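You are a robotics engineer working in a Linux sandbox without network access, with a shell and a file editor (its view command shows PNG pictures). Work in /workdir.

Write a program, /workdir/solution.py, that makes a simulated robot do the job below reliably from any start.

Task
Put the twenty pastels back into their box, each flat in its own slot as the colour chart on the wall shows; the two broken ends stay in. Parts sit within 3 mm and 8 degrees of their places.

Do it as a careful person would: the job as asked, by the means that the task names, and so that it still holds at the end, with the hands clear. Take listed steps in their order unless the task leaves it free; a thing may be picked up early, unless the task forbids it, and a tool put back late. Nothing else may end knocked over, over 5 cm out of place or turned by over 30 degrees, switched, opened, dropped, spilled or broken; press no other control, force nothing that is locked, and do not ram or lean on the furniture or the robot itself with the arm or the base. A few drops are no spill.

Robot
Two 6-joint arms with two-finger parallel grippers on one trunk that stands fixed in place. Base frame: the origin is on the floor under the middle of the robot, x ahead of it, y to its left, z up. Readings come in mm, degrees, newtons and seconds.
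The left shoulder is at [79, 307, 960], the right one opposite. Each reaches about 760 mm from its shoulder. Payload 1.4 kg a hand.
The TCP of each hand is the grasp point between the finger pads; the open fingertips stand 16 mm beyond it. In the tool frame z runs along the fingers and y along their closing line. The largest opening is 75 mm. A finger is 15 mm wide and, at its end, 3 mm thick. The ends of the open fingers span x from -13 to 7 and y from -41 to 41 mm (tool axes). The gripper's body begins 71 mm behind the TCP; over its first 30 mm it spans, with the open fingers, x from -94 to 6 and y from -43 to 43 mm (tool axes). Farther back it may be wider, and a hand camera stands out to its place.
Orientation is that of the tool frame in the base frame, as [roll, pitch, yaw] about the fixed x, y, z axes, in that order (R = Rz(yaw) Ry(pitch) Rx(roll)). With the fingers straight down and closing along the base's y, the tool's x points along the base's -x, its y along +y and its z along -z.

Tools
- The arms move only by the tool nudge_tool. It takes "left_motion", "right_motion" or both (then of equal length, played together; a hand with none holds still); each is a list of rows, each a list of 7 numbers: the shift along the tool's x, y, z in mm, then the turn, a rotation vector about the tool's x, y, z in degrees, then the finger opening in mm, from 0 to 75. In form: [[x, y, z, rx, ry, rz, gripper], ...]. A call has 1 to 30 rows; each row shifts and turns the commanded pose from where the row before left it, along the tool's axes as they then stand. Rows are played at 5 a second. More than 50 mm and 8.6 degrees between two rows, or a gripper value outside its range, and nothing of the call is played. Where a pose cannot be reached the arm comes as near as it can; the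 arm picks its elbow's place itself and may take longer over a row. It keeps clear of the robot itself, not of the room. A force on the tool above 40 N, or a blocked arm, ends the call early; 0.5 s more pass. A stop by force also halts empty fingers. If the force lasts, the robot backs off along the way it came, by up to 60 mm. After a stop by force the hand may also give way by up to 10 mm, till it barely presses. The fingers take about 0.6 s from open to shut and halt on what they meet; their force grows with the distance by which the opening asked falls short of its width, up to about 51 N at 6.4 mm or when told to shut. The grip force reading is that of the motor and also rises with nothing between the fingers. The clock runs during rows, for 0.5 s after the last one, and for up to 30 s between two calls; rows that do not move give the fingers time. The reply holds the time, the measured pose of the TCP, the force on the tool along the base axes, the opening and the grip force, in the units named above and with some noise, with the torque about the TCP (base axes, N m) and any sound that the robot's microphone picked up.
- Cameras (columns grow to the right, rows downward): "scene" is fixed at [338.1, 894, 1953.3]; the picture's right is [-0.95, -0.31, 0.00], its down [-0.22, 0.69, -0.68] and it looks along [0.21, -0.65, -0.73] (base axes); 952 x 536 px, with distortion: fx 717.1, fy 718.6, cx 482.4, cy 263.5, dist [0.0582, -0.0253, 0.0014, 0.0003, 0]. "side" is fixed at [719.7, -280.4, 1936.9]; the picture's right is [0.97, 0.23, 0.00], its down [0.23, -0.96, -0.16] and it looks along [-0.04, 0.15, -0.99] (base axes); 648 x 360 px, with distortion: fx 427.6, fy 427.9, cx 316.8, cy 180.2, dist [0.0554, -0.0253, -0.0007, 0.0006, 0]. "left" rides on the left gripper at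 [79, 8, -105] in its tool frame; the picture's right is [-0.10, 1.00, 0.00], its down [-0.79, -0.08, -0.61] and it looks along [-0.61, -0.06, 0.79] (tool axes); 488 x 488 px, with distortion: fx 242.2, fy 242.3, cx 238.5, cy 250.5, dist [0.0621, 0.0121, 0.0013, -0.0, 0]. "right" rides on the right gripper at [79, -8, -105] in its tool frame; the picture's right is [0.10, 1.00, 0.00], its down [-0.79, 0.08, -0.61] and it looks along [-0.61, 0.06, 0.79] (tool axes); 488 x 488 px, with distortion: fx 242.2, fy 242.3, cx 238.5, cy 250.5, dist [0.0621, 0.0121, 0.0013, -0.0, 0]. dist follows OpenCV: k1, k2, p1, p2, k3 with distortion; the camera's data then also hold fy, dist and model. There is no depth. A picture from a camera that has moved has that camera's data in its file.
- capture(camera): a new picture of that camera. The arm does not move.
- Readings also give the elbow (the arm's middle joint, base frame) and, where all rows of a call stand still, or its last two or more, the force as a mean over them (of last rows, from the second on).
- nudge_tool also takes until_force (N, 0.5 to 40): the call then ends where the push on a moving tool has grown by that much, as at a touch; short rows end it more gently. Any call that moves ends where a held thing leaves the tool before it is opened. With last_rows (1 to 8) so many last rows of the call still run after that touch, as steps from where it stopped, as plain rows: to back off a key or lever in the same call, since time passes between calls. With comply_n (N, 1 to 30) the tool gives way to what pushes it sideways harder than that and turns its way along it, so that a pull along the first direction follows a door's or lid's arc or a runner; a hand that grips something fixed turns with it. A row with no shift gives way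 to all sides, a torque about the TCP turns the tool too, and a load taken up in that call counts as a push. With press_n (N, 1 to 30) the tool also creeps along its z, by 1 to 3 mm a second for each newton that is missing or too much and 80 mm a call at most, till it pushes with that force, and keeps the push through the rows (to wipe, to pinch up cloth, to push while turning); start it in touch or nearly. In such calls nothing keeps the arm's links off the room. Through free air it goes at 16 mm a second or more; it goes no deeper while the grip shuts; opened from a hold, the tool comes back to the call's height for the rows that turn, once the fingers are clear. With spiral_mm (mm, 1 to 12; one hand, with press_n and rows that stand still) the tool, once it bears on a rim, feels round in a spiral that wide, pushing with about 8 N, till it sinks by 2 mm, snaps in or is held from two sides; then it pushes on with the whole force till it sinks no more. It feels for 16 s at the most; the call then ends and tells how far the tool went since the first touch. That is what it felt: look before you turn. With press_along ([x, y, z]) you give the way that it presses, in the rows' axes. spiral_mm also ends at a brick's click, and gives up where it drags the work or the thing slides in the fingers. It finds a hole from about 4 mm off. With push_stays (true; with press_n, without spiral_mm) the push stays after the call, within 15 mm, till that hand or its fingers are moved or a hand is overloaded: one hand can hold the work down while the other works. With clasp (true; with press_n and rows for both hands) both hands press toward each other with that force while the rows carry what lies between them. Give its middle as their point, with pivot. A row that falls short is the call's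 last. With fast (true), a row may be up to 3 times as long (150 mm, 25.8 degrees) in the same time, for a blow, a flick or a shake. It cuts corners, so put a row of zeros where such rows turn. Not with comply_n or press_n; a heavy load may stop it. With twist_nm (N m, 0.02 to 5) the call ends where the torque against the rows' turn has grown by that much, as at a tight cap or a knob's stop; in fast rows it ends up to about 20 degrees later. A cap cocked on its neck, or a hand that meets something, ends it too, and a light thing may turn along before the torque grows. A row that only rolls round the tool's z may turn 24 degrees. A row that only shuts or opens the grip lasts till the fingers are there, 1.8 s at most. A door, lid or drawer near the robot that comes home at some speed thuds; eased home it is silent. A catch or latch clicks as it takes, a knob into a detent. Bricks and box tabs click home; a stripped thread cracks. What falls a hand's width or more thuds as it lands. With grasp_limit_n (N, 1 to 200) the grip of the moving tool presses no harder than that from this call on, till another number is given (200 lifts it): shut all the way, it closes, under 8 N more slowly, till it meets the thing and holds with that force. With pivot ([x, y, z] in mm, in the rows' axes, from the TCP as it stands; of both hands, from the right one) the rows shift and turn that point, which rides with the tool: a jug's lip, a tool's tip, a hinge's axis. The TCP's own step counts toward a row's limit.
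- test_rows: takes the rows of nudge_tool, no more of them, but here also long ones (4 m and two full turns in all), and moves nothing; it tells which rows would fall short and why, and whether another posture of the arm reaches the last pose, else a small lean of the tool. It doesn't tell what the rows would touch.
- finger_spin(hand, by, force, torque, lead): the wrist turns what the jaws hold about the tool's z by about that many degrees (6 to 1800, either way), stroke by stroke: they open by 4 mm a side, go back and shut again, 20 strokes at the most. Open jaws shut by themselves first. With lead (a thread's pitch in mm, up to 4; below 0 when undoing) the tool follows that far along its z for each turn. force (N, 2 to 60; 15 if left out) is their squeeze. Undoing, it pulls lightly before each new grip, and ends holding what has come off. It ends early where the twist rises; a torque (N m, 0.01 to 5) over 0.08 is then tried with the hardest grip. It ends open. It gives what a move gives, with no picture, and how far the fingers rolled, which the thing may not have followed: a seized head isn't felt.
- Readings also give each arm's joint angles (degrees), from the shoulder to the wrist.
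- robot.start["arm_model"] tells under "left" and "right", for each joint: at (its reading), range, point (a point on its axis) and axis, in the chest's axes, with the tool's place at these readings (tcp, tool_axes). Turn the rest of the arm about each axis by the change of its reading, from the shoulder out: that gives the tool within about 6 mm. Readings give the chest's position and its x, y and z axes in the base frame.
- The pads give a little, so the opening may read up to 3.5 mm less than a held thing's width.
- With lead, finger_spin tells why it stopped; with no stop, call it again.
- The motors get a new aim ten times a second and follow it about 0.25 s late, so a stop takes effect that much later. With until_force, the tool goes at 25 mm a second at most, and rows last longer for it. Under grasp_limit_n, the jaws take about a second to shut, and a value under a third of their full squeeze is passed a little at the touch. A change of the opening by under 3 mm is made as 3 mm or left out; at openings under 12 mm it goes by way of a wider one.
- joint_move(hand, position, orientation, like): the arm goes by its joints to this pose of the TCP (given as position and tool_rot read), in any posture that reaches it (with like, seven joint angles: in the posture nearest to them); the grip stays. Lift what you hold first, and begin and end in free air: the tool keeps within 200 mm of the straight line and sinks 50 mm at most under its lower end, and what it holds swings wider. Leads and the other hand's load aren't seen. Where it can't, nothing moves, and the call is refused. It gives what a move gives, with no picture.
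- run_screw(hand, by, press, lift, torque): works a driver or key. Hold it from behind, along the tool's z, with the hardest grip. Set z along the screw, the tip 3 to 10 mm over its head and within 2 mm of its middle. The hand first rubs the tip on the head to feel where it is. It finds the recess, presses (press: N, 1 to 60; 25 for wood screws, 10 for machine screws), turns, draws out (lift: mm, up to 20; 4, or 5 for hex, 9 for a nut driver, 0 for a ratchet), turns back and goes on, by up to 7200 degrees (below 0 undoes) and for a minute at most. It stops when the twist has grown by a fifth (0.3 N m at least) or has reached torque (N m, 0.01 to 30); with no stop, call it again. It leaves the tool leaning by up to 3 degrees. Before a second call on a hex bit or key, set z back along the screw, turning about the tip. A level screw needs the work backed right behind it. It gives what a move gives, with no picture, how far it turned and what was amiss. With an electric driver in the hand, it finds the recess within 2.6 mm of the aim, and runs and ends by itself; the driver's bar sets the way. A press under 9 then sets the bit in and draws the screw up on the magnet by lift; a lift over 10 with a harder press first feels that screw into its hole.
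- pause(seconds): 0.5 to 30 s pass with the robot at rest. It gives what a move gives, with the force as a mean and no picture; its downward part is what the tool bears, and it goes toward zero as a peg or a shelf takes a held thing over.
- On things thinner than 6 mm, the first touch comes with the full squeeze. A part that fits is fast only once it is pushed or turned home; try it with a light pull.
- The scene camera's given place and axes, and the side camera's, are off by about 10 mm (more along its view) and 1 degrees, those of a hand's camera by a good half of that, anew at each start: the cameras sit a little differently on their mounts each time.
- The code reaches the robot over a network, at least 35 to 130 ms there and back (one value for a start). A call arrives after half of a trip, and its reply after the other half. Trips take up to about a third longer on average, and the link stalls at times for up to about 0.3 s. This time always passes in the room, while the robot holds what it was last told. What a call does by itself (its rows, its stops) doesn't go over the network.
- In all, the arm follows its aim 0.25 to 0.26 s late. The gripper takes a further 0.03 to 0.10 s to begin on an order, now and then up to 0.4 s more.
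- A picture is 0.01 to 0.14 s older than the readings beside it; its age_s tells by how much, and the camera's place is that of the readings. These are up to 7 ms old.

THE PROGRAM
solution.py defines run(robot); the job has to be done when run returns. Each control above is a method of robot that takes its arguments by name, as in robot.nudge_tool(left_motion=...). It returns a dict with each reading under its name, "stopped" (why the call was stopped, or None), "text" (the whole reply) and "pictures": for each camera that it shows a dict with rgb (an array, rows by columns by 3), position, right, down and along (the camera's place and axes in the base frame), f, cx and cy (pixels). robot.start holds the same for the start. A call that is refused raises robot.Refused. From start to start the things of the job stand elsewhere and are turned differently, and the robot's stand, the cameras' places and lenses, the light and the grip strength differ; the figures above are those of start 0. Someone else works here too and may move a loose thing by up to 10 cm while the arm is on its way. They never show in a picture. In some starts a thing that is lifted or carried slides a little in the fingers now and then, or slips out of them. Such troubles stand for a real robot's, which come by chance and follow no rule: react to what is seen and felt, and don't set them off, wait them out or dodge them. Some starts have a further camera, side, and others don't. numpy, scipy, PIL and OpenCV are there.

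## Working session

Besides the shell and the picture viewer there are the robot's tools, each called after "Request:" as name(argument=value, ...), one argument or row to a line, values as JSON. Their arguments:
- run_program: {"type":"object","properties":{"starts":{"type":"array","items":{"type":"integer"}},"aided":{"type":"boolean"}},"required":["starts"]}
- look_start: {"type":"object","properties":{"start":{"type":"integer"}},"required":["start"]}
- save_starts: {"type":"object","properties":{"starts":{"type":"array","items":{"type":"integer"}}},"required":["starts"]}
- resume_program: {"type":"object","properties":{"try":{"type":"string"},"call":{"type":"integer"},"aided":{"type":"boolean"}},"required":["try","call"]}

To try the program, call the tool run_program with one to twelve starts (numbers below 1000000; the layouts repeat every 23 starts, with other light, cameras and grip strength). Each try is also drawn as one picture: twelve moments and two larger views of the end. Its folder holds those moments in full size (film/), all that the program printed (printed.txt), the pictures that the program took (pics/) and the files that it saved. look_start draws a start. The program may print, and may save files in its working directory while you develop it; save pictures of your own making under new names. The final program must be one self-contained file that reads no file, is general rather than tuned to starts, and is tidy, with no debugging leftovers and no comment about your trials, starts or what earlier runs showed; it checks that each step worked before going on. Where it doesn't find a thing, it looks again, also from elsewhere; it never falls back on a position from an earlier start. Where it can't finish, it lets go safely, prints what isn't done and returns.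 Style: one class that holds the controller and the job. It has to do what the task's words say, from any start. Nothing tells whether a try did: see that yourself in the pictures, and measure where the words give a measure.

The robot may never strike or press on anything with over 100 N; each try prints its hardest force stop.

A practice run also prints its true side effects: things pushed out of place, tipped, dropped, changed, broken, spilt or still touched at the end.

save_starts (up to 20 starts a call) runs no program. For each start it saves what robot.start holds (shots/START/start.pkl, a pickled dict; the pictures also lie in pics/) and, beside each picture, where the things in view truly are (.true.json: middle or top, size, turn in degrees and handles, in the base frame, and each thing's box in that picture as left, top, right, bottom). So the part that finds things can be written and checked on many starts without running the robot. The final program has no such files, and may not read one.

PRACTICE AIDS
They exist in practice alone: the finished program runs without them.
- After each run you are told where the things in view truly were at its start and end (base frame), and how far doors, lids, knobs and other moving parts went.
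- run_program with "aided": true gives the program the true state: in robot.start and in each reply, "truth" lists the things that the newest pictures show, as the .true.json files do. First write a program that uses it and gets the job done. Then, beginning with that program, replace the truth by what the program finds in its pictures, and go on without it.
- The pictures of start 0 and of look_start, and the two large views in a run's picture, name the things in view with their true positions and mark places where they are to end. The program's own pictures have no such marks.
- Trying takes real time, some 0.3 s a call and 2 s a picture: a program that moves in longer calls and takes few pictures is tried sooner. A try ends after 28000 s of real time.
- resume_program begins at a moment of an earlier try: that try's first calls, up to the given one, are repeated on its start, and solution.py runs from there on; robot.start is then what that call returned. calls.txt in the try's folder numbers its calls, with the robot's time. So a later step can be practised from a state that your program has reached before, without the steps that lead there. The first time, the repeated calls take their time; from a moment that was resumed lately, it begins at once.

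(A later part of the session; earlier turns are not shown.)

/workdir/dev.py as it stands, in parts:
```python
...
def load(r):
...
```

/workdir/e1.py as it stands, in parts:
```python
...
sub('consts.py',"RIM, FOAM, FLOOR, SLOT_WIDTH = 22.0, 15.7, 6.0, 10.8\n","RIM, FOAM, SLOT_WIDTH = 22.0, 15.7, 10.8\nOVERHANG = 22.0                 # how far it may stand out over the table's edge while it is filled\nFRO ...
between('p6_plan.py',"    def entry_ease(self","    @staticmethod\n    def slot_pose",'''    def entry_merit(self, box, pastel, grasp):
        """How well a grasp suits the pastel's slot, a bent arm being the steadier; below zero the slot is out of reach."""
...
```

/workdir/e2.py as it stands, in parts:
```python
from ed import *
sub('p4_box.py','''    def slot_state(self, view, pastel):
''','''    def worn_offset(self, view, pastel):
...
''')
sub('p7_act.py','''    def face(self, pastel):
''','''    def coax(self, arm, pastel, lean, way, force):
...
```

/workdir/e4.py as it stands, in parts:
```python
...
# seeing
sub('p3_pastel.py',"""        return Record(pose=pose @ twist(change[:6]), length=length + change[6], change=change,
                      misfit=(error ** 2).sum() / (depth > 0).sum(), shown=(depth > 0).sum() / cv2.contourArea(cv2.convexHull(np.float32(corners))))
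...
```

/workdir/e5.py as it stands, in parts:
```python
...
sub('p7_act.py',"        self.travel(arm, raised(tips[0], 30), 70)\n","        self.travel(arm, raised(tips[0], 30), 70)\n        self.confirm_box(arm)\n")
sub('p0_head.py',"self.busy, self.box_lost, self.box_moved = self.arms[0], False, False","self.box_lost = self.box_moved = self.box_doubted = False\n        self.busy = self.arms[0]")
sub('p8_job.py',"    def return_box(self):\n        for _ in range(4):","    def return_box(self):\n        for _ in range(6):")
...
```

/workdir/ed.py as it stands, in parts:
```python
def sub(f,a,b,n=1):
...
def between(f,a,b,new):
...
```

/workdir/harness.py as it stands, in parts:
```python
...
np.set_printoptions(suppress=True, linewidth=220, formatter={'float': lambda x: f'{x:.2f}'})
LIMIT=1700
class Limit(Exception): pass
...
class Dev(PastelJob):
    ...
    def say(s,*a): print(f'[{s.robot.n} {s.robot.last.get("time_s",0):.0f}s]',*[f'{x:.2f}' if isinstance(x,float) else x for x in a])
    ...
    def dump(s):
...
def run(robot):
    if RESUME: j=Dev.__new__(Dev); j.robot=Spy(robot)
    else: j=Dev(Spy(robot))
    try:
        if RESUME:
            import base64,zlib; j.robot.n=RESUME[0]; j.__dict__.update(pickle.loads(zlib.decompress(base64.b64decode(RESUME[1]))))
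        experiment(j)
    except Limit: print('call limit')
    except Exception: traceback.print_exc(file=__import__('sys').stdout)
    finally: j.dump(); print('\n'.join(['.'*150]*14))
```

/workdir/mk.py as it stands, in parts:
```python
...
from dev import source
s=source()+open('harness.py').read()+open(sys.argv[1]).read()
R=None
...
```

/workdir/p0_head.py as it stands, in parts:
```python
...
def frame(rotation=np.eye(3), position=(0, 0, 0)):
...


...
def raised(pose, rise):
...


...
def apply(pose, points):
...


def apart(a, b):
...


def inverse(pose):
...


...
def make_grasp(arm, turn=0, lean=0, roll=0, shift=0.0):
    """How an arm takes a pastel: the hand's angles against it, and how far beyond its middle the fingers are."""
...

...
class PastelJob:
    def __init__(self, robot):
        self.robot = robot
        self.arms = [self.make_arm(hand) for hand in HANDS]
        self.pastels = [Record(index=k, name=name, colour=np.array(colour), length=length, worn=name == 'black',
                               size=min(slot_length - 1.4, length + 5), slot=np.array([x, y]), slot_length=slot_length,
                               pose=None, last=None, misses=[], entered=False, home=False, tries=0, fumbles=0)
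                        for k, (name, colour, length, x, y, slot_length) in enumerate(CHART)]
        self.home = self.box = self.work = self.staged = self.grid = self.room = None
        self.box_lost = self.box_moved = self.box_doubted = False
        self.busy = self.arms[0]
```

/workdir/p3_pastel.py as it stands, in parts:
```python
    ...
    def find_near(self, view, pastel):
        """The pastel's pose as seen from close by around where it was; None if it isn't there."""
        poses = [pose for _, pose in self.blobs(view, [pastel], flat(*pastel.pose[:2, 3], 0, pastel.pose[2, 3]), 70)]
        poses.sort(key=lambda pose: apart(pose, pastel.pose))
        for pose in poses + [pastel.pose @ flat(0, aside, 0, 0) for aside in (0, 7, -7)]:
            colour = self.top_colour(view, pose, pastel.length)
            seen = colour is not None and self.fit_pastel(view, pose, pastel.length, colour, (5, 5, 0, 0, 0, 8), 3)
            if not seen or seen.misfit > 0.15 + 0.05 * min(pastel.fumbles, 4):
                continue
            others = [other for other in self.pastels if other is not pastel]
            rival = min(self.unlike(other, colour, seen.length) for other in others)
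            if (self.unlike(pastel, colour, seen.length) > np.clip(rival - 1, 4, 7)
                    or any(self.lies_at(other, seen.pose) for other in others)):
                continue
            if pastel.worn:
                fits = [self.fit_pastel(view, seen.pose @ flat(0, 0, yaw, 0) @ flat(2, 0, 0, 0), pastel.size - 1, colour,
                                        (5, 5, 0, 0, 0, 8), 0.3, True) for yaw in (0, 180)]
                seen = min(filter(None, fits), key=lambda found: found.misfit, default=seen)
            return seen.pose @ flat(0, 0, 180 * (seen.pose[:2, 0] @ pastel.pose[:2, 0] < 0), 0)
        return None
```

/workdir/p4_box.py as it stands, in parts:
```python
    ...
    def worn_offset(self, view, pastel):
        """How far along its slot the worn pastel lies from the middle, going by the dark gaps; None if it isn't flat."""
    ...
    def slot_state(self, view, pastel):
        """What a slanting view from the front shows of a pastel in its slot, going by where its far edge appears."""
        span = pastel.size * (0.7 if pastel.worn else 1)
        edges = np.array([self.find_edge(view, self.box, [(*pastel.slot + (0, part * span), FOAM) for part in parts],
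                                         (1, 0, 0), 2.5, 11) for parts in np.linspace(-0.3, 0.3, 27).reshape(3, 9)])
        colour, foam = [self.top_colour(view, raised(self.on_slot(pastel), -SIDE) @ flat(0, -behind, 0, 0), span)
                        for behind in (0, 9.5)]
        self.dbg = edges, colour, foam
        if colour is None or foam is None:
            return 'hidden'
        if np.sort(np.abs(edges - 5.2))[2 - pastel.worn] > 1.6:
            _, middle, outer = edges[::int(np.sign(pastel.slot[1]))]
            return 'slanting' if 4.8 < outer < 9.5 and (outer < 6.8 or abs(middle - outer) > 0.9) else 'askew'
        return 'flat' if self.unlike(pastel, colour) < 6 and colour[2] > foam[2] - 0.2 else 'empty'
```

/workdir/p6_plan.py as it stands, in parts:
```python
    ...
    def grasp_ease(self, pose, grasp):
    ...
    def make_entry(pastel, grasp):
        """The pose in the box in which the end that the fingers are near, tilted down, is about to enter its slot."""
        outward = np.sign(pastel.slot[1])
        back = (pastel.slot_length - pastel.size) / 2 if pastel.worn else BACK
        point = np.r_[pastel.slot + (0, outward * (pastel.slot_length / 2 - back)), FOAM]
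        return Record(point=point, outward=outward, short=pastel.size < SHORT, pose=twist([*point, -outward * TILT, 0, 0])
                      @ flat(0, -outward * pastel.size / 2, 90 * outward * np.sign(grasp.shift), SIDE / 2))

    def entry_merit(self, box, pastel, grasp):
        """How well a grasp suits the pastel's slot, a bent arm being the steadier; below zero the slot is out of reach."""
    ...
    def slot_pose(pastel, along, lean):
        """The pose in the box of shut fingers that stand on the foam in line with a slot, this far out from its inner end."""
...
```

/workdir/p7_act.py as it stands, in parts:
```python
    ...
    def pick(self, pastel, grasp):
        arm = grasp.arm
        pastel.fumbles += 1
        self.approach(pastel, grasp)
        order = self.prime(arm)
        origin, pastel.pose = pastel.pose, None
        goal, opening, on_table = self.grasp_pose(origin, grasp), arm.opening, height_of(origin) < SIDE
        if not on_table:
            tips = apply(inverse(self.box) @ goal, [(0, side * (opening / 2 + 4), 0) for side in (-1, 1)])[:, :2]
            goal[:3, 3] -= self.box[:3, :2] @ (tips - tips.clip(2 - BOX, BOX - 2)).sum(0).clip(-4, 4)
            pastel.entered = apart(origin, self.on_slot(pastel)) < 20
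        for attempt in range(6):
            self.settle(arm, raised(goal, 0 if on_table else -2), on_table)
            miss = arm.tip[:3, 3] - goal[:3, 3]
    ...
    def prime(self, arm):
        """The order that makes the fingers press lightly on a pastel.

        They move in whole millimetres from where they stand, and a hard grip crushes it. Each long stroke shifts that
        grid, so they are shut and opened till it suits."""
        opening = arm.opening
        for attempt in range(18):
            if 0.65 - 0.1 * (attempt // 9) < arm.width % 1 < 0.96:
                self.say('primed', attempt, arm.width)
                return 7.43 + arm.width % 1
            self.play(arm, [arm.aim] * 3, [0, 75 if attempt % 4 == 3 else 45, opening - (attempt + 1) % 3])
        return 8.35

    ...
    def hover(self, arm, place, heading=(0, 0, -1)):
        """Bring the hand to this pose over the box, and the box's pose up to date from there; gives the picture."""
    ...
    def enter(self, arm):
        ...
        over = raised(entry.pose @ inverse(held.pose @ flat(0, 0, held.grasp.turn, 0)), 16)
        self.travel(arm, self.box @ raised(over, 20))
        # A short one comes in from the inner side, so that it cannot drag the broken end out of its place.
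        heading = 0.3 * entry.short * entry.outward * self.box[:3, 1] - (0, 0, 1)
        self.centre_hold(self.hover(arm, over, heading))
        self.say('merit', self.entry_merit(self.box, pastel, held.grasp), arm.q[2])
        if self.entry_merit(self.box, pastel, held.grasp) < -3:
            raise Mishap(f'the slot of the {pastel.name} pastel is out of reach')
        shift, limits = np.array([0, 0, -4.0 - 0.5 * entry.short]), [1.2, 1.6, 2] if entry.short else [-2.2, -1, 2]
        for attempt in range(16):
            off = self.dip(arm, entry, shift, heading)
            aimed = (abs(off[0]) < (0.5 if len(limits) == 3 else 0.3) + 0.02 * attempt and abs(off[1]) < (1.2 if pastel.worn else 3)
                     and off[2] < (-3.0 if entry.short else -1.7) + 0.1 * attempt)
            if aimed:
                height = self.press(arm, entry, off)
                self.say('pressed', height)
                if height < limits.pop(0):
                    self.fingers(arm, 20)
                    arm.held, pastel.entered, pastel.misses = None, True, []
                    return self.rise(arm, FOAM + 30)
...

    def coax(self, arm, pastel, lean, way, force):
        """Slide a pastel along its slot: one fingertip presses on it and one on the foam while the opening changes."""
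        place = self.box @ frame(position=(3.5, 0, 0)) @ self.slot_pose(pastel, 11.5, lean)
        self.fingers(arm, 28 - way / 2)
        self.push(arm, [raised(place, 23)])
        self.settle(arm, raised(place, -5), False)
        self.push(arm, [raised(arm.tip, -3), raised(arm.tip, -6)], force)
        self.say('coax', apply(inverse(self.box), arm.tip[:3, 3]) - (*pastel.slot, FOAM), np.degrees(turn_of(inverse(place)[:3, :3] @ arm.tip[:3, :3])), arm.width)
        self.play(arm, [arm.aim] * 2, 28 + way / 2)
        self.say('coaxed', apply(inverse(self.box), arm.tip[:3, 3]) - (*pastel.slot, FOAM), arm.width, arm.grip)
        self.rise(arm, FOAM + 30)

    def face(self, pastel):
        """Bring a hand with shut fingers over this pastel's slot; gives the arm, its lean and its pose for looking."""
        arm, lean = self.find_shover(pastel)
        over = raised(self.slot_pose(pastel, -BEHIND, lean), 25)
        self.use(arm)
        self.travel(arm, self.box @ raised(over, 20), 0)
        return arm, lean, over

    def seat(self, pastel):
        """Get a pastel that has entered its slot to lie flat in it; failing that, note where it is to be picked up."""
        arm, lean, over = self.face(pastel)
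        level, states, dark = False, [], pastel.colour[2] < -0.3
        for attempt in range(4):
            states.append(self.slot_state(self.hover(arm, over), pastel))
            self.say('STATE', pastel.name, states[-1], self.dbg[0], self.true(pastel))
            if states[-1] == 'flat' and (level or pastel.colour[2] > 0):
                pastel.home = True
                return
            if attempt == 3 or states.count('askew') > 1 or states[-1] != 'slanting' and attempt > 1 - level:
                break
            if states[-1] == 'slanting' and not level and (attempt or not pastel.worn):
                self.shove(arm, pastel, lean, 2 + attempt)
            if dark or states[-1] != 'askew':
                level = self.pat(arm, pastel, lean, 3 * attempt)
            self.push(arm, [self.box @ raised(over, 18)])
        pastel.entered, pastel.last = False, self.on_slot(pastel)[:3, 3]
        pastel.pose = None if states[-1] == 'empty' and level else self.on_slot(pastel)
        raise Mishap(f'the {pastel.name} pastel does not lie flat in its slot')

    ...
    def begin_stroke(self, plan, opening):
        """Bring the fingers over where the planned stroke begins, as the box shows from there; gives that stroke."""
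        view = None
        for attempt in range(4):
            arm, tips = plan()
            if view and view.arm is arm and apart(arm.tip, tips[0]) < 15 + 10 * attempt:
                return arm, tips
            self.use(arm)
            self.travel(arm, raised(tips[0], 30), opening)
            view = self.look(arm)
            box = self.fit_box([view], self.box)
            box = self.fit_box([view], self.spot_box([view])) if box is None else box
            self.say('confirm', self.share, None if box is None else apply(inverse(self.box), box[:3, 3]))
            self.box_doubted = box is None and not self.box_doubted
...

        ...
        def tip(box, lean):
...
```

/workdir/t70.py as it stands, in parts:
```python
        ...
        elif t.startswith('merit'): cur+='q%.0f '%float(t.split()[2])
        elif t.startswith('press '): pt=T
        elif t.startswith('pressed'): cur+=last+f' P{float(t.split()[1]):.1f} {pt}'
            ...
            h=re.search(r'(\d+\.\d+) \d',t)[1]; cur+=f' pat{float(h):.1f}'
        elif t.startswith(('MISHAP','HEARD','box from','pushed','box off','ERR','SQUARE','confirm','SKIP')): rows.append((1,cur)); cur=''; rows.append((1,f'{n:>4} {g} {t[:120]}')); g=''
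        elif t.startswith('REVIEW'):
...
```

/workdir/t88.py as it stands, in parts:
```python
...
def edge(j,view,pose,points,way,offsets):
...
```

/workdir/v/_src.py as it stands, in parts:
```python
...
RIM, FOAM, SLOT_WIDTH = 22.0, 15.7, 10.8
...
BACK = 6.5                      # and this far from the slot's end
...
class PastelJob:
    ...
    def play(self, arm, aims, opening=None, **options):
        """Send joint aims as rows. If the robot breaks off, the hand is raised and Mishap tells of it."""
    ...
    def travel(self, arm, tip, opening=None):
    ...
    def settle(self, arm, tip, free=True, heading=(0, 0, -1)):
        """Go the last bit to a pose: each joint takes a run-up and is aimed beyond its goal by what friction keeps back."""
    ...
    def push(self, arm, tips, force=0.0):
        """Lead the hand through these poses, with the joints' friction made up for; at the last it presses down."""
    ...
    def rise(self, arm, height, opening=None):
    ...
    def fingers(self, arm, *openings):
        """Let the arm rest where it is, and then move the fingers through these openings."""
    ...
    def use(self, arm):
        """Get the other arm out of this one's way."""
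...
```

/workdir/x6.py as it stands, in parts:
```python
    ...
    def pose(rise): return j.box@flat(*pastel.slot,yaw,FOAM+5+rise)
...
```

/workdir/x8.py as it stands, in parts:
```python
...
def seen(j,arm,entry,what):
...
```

View /workdir/v/a.png

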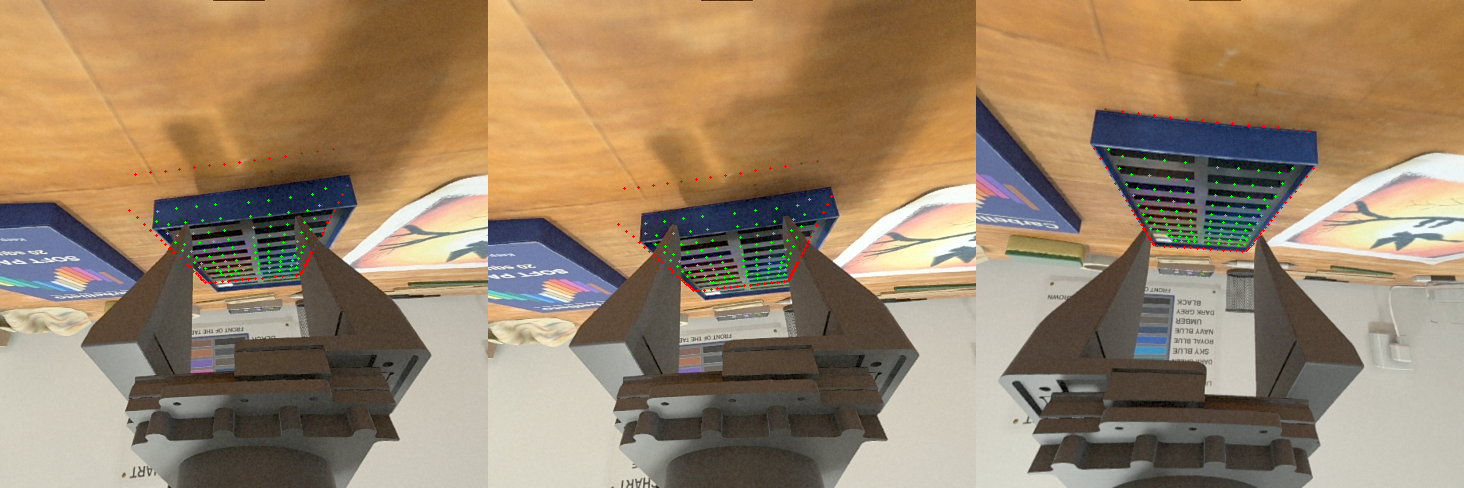

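```bash
cd /workdir; for s in 139 140 141; do echo $s; grep -h "primed\|\] grip" runs/046_start$s/printed.txt | sed 's/\[[0-9]* [0-9]*s\] //' | awk '/primed/{p=$2"/"$3} /grip/{printf "%s>%s:%s:%.0f  ", p,$2,$3,$4; p=""}' ; echo; done
```

```text
139
9/29.80>8.23:9.60:12  2/27.80>8.23:9.60:10  1/28.80>8.23:9.40:11  4/28.80>8.23:9.60:12  10/28.80>8.23:9.60:13  7/28.80>8.23:9.60:12  1/28.80>8.23:9.60:12  1/28.80>8.23:9.40:9  4/28.80>8.23:9.60:10  6/29.80>8.23:9.10:11  2/27.80>8.23:9.60:12  12/30.70>8.13:9.40:12  6/29.80>8.23:9.60:12  11/27.60>8.03:9.40:13  11/27.60>8.03:9.60:14  >8.35:8.90:33  6/29.80>8.23:9.40:11  4/28.80>8.23:9.60:11  5/27.80>8.23:9.40:11  1/28.80>8.23:9.10:11  10/28.60>8.03:9.60:14  10/28.80>8.23:9.40:10  6/29.80>8.23:9.60:12  1/28.80>8.23:9.40:12  1/28.80>8.23:9.60:13  3/29.80>8.23:9.60:13  10/28.80>8.23:9.60:13  4/28.80>8.23:9.60:13  3/29.80>8.23:9.60:13  1/28.80>8.23:9.60:13  7/28.80>8.23:9.40:11  10/28.80>8.23:9.60:13  9/29.80>8.23:9.60:12  7/28.80>8.23:9.60:13  
140
16/28.80>8.23:9.50:10  8/27.80>8.23:9.50:11  10/28.80>8.23:9.50:11  2/27.80>8.23:9.50:11  2/27.80>8.23:9.50:9  >8.35:9.80:9  8/27.80>8.23:9.50:10  >8.35:9.00:30  12/29.80>8.23:9.50:9  4/28.80>8.23:9.50:9  >8.35:9.80:9  4/28.80>8.23:9.50:12  4/28.80>8.23:9.50:9  >8.35:9.50:7  4/28.80>8.23:9.50:10  >8.35:9.80:6  >8.35:9.80:7  4/28.80>8.23:9.50:10  >8.35:9.00:28  16/28.80>8.23:9.50:11  >8.35:9.00:30  14/27.80>8.23:9.50:11  12/20.80>12.23:11.80:0  >8.23:9.50:11  12/29.80>8.23:9.50:10  >8.35:9.00:29  12/29.80>8.23:9.50:10  >8.35:9.00:30  >8.35:9.80:7  12/20.80>12.23:13.50:6  8/27.80>8.23:9.50:10  >8.35:9.00:29  16/19.80>12.23:12.00:0  >8.23:9.50:9  
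141
>8.35:9.00:33  0/29.80>8.23:9.60:10  >8.35:9.00:32  >8.35:9.00:32  0/29.80>8.23:9.60:11  4/28.80>8.23:9.30:10  9/29.80>8.23:9.60:9  >8.35:9.00:32  0/29.80>8.23:9.60:10  >8.35:9.00:33  >8.35:9.60:7  11/27.80>8.23:9.60:11  9/29.80>8.23:9.60:11  >8.35:9.60:7  6/29.80>8.23:9.60:10  12/29.80>8.23:9.60:12  12/29.80>8.23:9.30:11  >8.35:9.00:34  6/29.80>8.23:9.60:11  10/28.80>8.23:9.30:9  8/27.80>8.23:9.60:10  1/28.80>8.23:9.60:12  1/28.80>8.23:9.30:10  2/27.80>8.23:9.30:10  >8.35:9.00:32  >8.35:9.60:7  16/28.80>8.23:9.30:11  >8.35:9.00:32  >8.35:9.60:7  
```

```bash
cd /workdir; cat > t139.py <<'E'
import pickle,glob,collections,numpy as np
for r in sorted(glob.glob('runs/046_*/dev.pkl')):
    L=pickle.load(open(r,'rb'))['log']; C=collections.defaultdict(list); prev={}
    for n,name,k,rep in L:
        for h in('left','right'):
            rows=k.get(h+'_motion')
            if rows and len(rows)==3 and rows[0][6]==0 and rows[1][6] in(45,75):
                w=rep[h+'_gripper_width']; C[rows[1][6]].append(round(w-rows[2][6],1))
    print(r[5:17],{k:sorted(collections.Counter(v).items()) for k,v in C.items()})
E
python3 t139.py
```

```text
046_start137 {45.0: [(-0.5, 8), (-0.4, 9), (-0.3, 15), (-0.2, 5), (-0.1, 4), (0.0, 1), (0.1, 4), (0.2, 3), (0.3, 1), (0.4, 22), (0.5, 6), (0.6, 1)], 75.0: [(-0.1, 2), (0.2, 2), (0.4, 4)]}
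046_start138 {45.0: [(-0.6, 17), (-0.4, 18), (-0.3, 22), (-0.2, 2), (0.0, 4), (0.1, 14), (0.2, 18), (0.3, 29), (0.4, 18), (0.5, 14)], 75.0: [(-0.6, 3), (-0.3, 1), (-0.2, 1), (0.0, 3), (0.1, 16), (0.4, 3), (0.5, 1), (0.6, 3)]}
046_start139 {45.0: [(-0.5, 18), (-0.4, 31), (-0.2, 25), (0.0, 6), (0.1, 6), (0.2, 13), (0.3, 63), (0.5, 17)], 75.0: [(-0.5, 1), (-0.4, 6), (-0.2, 4), (0.0, 6), (0.1, 3), (0.2, 1), (0.3, 12), (0.5, 2), (0.6, 5), (0.7, 1)]}
046_start140 {45.0: [(-0.5, 42), (-0.2, 4), (0.0, 68), (0.2, 123), (0.5, 68)], 75.0: [(-0.5, 19), (-0.2, 16), (0.0, 11), (0.2, 21), (0.5, 24)]}
046_start141 {45.0: [(-0.6, 11), (-0.5, 33), (-0.2, 9), (0.1, 51), (0.2, 46), (0.4, 77), (0.5, 25)], 75.0: [(-0.6, 2), (-0.5, 13), (-0.2, 5), (0.1, 12), (0.2, 6), (0.4, 25), (0.5, 8)]}
```

```bash
cd /workdir; cp solution.py v/prev_solution.py; cat > solution.py <<'E'
import pickle
def run(robot):
    out=[]
    for rep in range(3):
        for first in (0,None):
            for m in (0,13,17,21,35,38,41,45,49,53,58,63,69,75):
                o=28+rep-1
                rows=[[0,0,0,0,0,0,w] for w in ([m,o] if first is None else [first,m,o])]
                r=robot.nudge_tool(left_motion=rows,right_motion=rows)
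                out.append((first,m,o,r['left_gripper_width'],r['right_gripper_width']))
    pickle.dump(out,open('g.pkl','wb'))
E
```

```text
(no output)
```

Request:
run_program(
  starts=[140,141,135],
  aided=true,
)

```text
start 140: the program ran to its end; ended at 141 s after 84 calls; force stops 0; side effects: none; picture: runs/049_start140/film.png
truly, at the start (base frame, mm): black pastel middle [425.0, 330.0, 765.0], turned -62.0 degrees; dark grey pastel middle [484.0, -331.0, 765.0], turned -52.0 degrees; umber pastel middle [356.0, -231.0, 765.0], turned 6.0 degrees; navy blue pastel middle [363.0, 215.0, 765.0], turned 56.0 degrees; royal blue pastel middle [523.0, -74.0, 765.0], turned -67.0 degrees; sky blue pastel middle [545.0, 179.0, 765.0], turned 151.0 degrees; dark green pastel middle [510.0, 248.0, 765.0], turned -12.0 degrees; teal pastel middle [473.0, -22.0, 765.0], turned 93.0 degrees; light green pastel middle [388.0, -337.0, 765.0], turned 130.0 degrees; yellow pastel middle [443.0, 204.0, 765.0], turned 125.0 degrees; dark brown pastel middle [487.0, -204.0, 765.0], turned -124.0 degrees; sienna pastel middle [531.0, -209.0, 765.0], turned 87.0 degrees; violet pastel middle [485.0, 135.0, 765.0], turned 107.0 degrees; magenta pastel middle [529.0, 1.0, 765.0], turned 106.0 degrees; red pastel middle [392.0, -87.0, 765.0], turned 27.0 degrees; dark orange pastel middle [421.0, 108.0, 765.0], turned 7.0 degrees
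truly, at the end (base frame, mm): black pastel middle [425.0, 330.0, 765.0], turned -62.0 degrees; dark grey pastel middle [484.0, -331.0, 765.0], turned -52.0 degrees; umber pastel middle [356.0, -231.0, 765.0], turned 6.0 degrees; navy blue pastel middle [363.0, 215.0, 765.0], turned 56.0 degrees; royal blue pastel middle [523.0, -74.0, 765.0], turned -67.0 degrees; sky blue pastel middle [545.0, 179.0, 765.0], turned 151.0 degrees; dark green pastel middle [510.0, 248.0, 765.0], turned -12.0 degrees; teal pastel middle [473.0, -22.0, 765.0], turned 93.0 degrees; light green pastel middle [388.0, -337.0, 765.0], turned 130.0 degrees; yellow pastel middle [443.0, 204.0, 765.0], turned 125.0 degrees; dark brown pastel middle [487.0, -204.0, 765.0], turned -124.0 degrees; sienna pastel middle [531.0, -209.0, 765.0], turned 87.0 degrees; violet pastel middle [485.0, 135.0, 765.0], turned 107.0 degrees; magenta pastel middle [529.0, 1.0, 765.0], turned 106.0 degrees; red pastel middle [392.0, -87.0, 765.0], turned 27.0 degrees; dark orange pastel middle [421.0, 108.0, 765.0], turned 7.0 degrees

start 141: the program ran to its end; ended at 140 s after 84 calls; force stops 0; side effects: none; picture: runs/049_start141/film.png
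truly, at the start (base frame, mm): black pastel middle [500.0, 234.0, 765.0], turned 37.0 degrees; dark grey pastel middle [357.0, -93.0, 765.0], turned 59.0 degrees; umber pastel middle [519.0, 66.0, 765.0], turned 102.0 degrees; navy blue pastel middle [442.0, 119.0, 765.0], turned -175.0 degrees; royal blue pastel middle [363.0, -198.0, 765.0], turned 149.0 degrees; sky blue pastel middle [482.0, -258.0, 765.0], turned 162.0 degrees; dark green pastel middle [394.0, 59.0, 765.0], turned -5.0 degrees; teal pastel middle [529.0, -106.0, 765.0], turned -156.0 degrees; light green pastel middle [395.0, -375.0, 765.0], turned -49.0 degrees; yellow pastel middle [519.0, -11.0, 765.0], turned -2.0 degrees; dark brown pastel middle [448.0, -136.0, 765.0], turned -152.0 degrees; sienna pastel middle [371.0, -310.0, 765.0], turned -162.0 degrees; violet pastel middle [446.0, -37.0, 765.0], turned 32.0 degrees; magenta pastel middle [367.0, -30.0, 765.0], turned 150.0 degrees; red pastel middle [519.0, -385.0, 765.0], turned -61.0 degrees; dark orange pastel middle [378.0, 208.0, 765.0], turned -86.0 degrees
truly, at the end (base frame, mm): black pastel middle [500.0, 234.0, 765.0], turned 37.0 degrees; dark grey pastel middle [357.0, -93.0, 765.0], turned 59.0 degrees; umber pastel middle [519.0, 66.0, 765.0], turned 102.0 degrees; navy blue pastel middle [442.0, 119.0, 765.0], turned -175.0 degrees; royal blue pastel middle [363.0, -198.0, 765.0], turned 149.0 degrees; sky blue pastel middle [482.0, -258.0, 765.0], turned 162.0 degrees; dark green pastel middle [394.0, 59.0, 765.0], turned -5.0 degrees; teal pastel middle [529.0, -106.0, 765.0], turned -156.0 degrees; light green pastel middle [395.0, -375.0, 765.0], turned -49.0 degrees; yellow pastel middle [519.0, -11.0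, 765.0], turned -2.0 degrees; dark brown pastel middle [448.0, -136.0, 765.0], turned -152.0 degrees; sienna pastel middle [371.0, -310.0, 765.0], turned -162.0 degrees; violet pastel middle [446.0, -37.0, 765.0], turned 32.0 degrees; magenta pastel middle [367.0, -30.0, 765.0], turned 150.0 degrees; red pastel middle [519.0, -385.0, 765.0], turned -61.0 degrees; dark orange pastel middle [378.0, 208.0, 765.0], turned -86.0 degrees

start 135: the program ran to its end; ended at 143 s after 84 calls; force stops 0; side effects: none; picture: runs/049_start135/film.png
truly, at the start (base frame, mm): black pastel middle [418.0, 276.0, 765.0], turned 112.0 degrees; dark grey pastel middle [588.0, -164.0, 765.0], turned 90.0 degrees; umber pastel middle [526.0, -196.0, 765.0], turned 16.0 degrees; navy blue pastel middle [571.0, 58.0, 765.0], turned -89.0 degrees; royal blue pastel middle [605.0, 135.0, 765.0], turned 155.0 degrees; sky blue pastel middle [414.0, 186.0, 765.0], turned 3.0 degrees; dark green pastel middle [530.0, 257.0, 765.0], turned -50.0 degrees; teal pastel middle [424.0, -200.0, 765.0], turned 178.0 degrees; light green pastel middle [571.0, -273.0, 765.0], turned 141.0 degrees; yellow pastel middle [600.0, 251.0, 765.0], turned -38.0 degrees; dark brown pastel middle [514.0, 32.0, 765.0], turned -173.0 degrees; sienna pastel middle [525.0, -33.0, 765.0], turned 7.0 degrees; violet pastel middle [432.0, 66.0, 765.0], turned -79.0 degrees; magenta pastel middle [433.0, 139.0, 765.0], turned -83.0 degrees; red pastel middle [389.0, -324.0, 765.0], turned -56.0 degrees; dark orange pastel middle [522.0, 174.0, 765.0], turned -51.0 degrees
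truly, at the end (base frame, mm): black pastel middle [418.0, 276.0, 765.0], turned 112.0 degrees; dark grey pastel middle [588.0, -164.0, 765.0], turned 90.0 degrees; umber pastel middle [526.0, -196.0, 765.0], turned 16.0 degrees; navy blue pastel middle [571.0, 58.0, 765.0], turned -89.0 degrees; royal blue pastel middle [605.0, 135.0, 765.0], turned 155.0 degrees; sky blue pastel middle [414.0, 186.0, 765.0], turned 3.0 degrees; dark green pastel middle [530.0, 257.0, 765.0], turned -50.0 degrees; teal pastel middle [424.0, -200.0, 765.0], turned 178.0 degrees; light green pastel middle [571.0, -273.0, 765.0], turned 141.0 degrees; yellow pastel middle [600.0, 251.0, 765.0], turned -38.0 degrees; dark brown pastel middle [514.0, 32.0, 765.0], turned -173.0 degrees; sienna pastel middle [525.0, -33.0, 765.0], turned 7.0 degrees; violet pastel middle [432.0, 66.0, 765.0], turned -79.0 degrees; magenta pastel middle [433.0, 139.0, 765.0], turned -83.0 degrees; red pastel middle [389.0, -324.0, 765.0], turned -56.0 degrees; dark orange pastel middle [522.0, 174.0, 765.0], turned -51.0 degrees
```

```bash
cd /workdir; cat > t140.py <<'E'
import pickle,glob
for r in sorted(glob.glob('runs/049_*/g.pkl')):
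    G=pickle.load(open(r,'rb')); print(r)
    for first in(0,None):
        print(' ',first,' '.join('%d:'%m+''.join(str(int(round(w*10))%10) for f,mm,o,*W in G if f==first and mm==m for w in W) for m in sorted({g[1] for g in G})))
E
python3 t140.py
```

```text
runs/049_start135/g.pkl
  0 0:990011 13:990011 17:990011 21:990011 35:990011 38:990011 41:220316 45:643461 49:967361 53:927016 58:490384 63:960741 69:620711 75:964316
  None 0:990011 13:990011 17:990011 21:990011 35:690011 38:690011 41:690011 45:690011 49:690011 53:690011 58:690011 63:690011 69:697011 75:627081
runs/049_start140/g.pkl
  0 0:000000 13:000000 17:000000 21:000000 35:000000 38:000000 41:200000 45:220025 49:825855 53:085855 58:082008 63:008008 69:550580 75:252528
  None 0:000000 13:000000 17:000000 21:000000 35:000000 38:000000 41:000000 45:000000 49:000000 53:000000 58:000000 63:000000 69:250500 75:255585
runs/049_start141/g.pkl
  0 0:992211 13:992211 17:992211 21:992211 35:992211 38:992211 41:292288 45:262544 49:262854 53:292881 58:298285 63:292811 69:262281 75:925581
  None 0:992211 13:992211 17:992211 21:992211 35:992211 38:992211 41:992211 45:992211 49:992211 53:992211 58:992211 63:992211 69:965811 75:955858
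```

```bash
cd /workdir; cat > e3.py <<'E'
from ed import *
between('p7_act.py',"        for attempt in range(18):\n","        return 8.35",'''        for attempt in range(40):
            if 0.62 - 0.05 * (attempt // 12) < arm.width % 1 < 0.86:
                self.say('primed', attempt, arm.width)
                return 7.43 + arm.width % 1
            self.play(arm, [arm.aim] * 3, [0, 49 + 5 * attempt % 17, opening - (attempt + 1) % 3])
''')
sub('p7_act.py','''apart(arm.tip, tips[0]) < 15 + 10 * attempt:
                return arm, tips
            self.use(arm)
            self.travel(arm, raised(tips[0], 30), opening)
''','''apart(arm.tip, tips[0]) < 15 + 10 * attempt:
                self.settle(arm, raised(tips[0], 25))
                return arm, tips
            self.use(arm)
            self.travel(arm, raised(tips[0], 90), opening)
            self.settle(arm, raised(tips[0], 70))
''')
sub('p7_act.py',"[1.2, 1.6, 2] if entry.short else [-2.2, -1, 2]","[1.2, 1.6, 2] if entry.short else [-0.8, 1.5, 2]")
sub('p7_act.py',"(0.5 if len(limits) == 3 else 0.3) + 0.02 * attempt","(0.5 if len(limits) == 3 else 0.4) + 0.02 * attempt")
sub('p7_act.py','''        order = self.prime(arm)
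''','''        if pastel.taper * grasp.shift * np.cos(np.radians(grasp.turn)) > 0:
            # The worn one is better held by its square end, which doesn't roll on the slot's edge.
            other = make_grasp(arm, grasp.turn, grasp.lean, grasp.roll, -grasp.shift)
            if self.entry_merit(self.box, pastel, other) > 28 and self.grasp_ease(pastel.pose, other) > 0:
                grasp = other
        order = self.prime(arm)
''')
sub('p0_head.py',"pose=None, last=None, misses=[],","taper=0, pose=None, last=None, misses=[],")
sub('p3_pastel.py','''                seen = min(filter(None, fits), key=lambda found: found.misfit, default=seen)
''','''                seen = min(filter(None, fits), key=lambda found: found.misfit, default=seen)
                pastel.taper = np.sign(seen.pose[:2, 0] @ pastel.pose[:2, 0])
''')
sub('p6_plan.py',"back = (pastel.slot_length - pastel.size) / 2 if pastel.worn else BACK","back = (pastel.slot_length - pastel.size) / 2 + 1.5 if pastel.worn else BACK")
sub('p4_box.py','''        if colour is None or foam is None:
            return 'hidden'
''','''        if colour is None or foam is None:
            return 'hidden'
        if pastel.worn and self.worn_offset(view, pastel) is not None:
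            return 'flat'
''')
between('p7_act.py',"    def coax(self","    def face(self",'''    def centre(self, arm, pastel, lean, over):
        """Work the worn pastel to the middle of its slot: one fingertip drags it while the other stands on the foam."""
        for attempt in range(8):
            offset = self.worn_offset(self.hover(arm, over), pastel)
            if offset is None or abs(offset) < 2.2:
                break
            place = self.box @ frame(position=(3.5, 0, 0)) @ self.slot_pose(pastel, 11.5, lean)
            stroke = (9 if offset > 0 else -4 - attempt)
            self.fingers(arm, 28 + stroke)
            self.push(arm, [raised(place, 23)])
            self.settle(arm, raised(place, -5), False)
            self.push(arm, [raised(arm.tip, -3), raised(arm.tip, -6)], min(3 + attempt, 6))
            self.say('COAX', offset, apply(inverse(self.box), arm.tip[:3, 3]) - (*pastel.slot, FOAM))
            self.play(arm, [arm.aim] * 2, 28 - stroke)
            self.rise(arm, FOAM + 30)
            self.push(arm, [self.box @ raised(over, 18)])

''')
sub('p7_act.py','''                pastel.home = True
                return
''','''                pastel.home = True
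                return self.centre(arm, pastel, lean, over) if pastel.worn else None
''')
sub('t70.py',"'confirm','SKIP'","'confirm','SKIP','COAX'")
sub('t70.py',"        elif t.startswith('press '): pt=T","        elif t.startswith('worn'): cur+=' w%s@%s'%tuple(t.split()[1:])\n        elif t.startswith('press '): pt=T")
sub('harness.py',"LIMIT=1700","LIMIT=2300")
sub('harness.py',"print('\\n'.join(['.'*150]*14))","print('\\n'.join(['.'*200]*10))")
E
python3 e3.py; python3 mk.py x4.py
```

```text
(no output)
```

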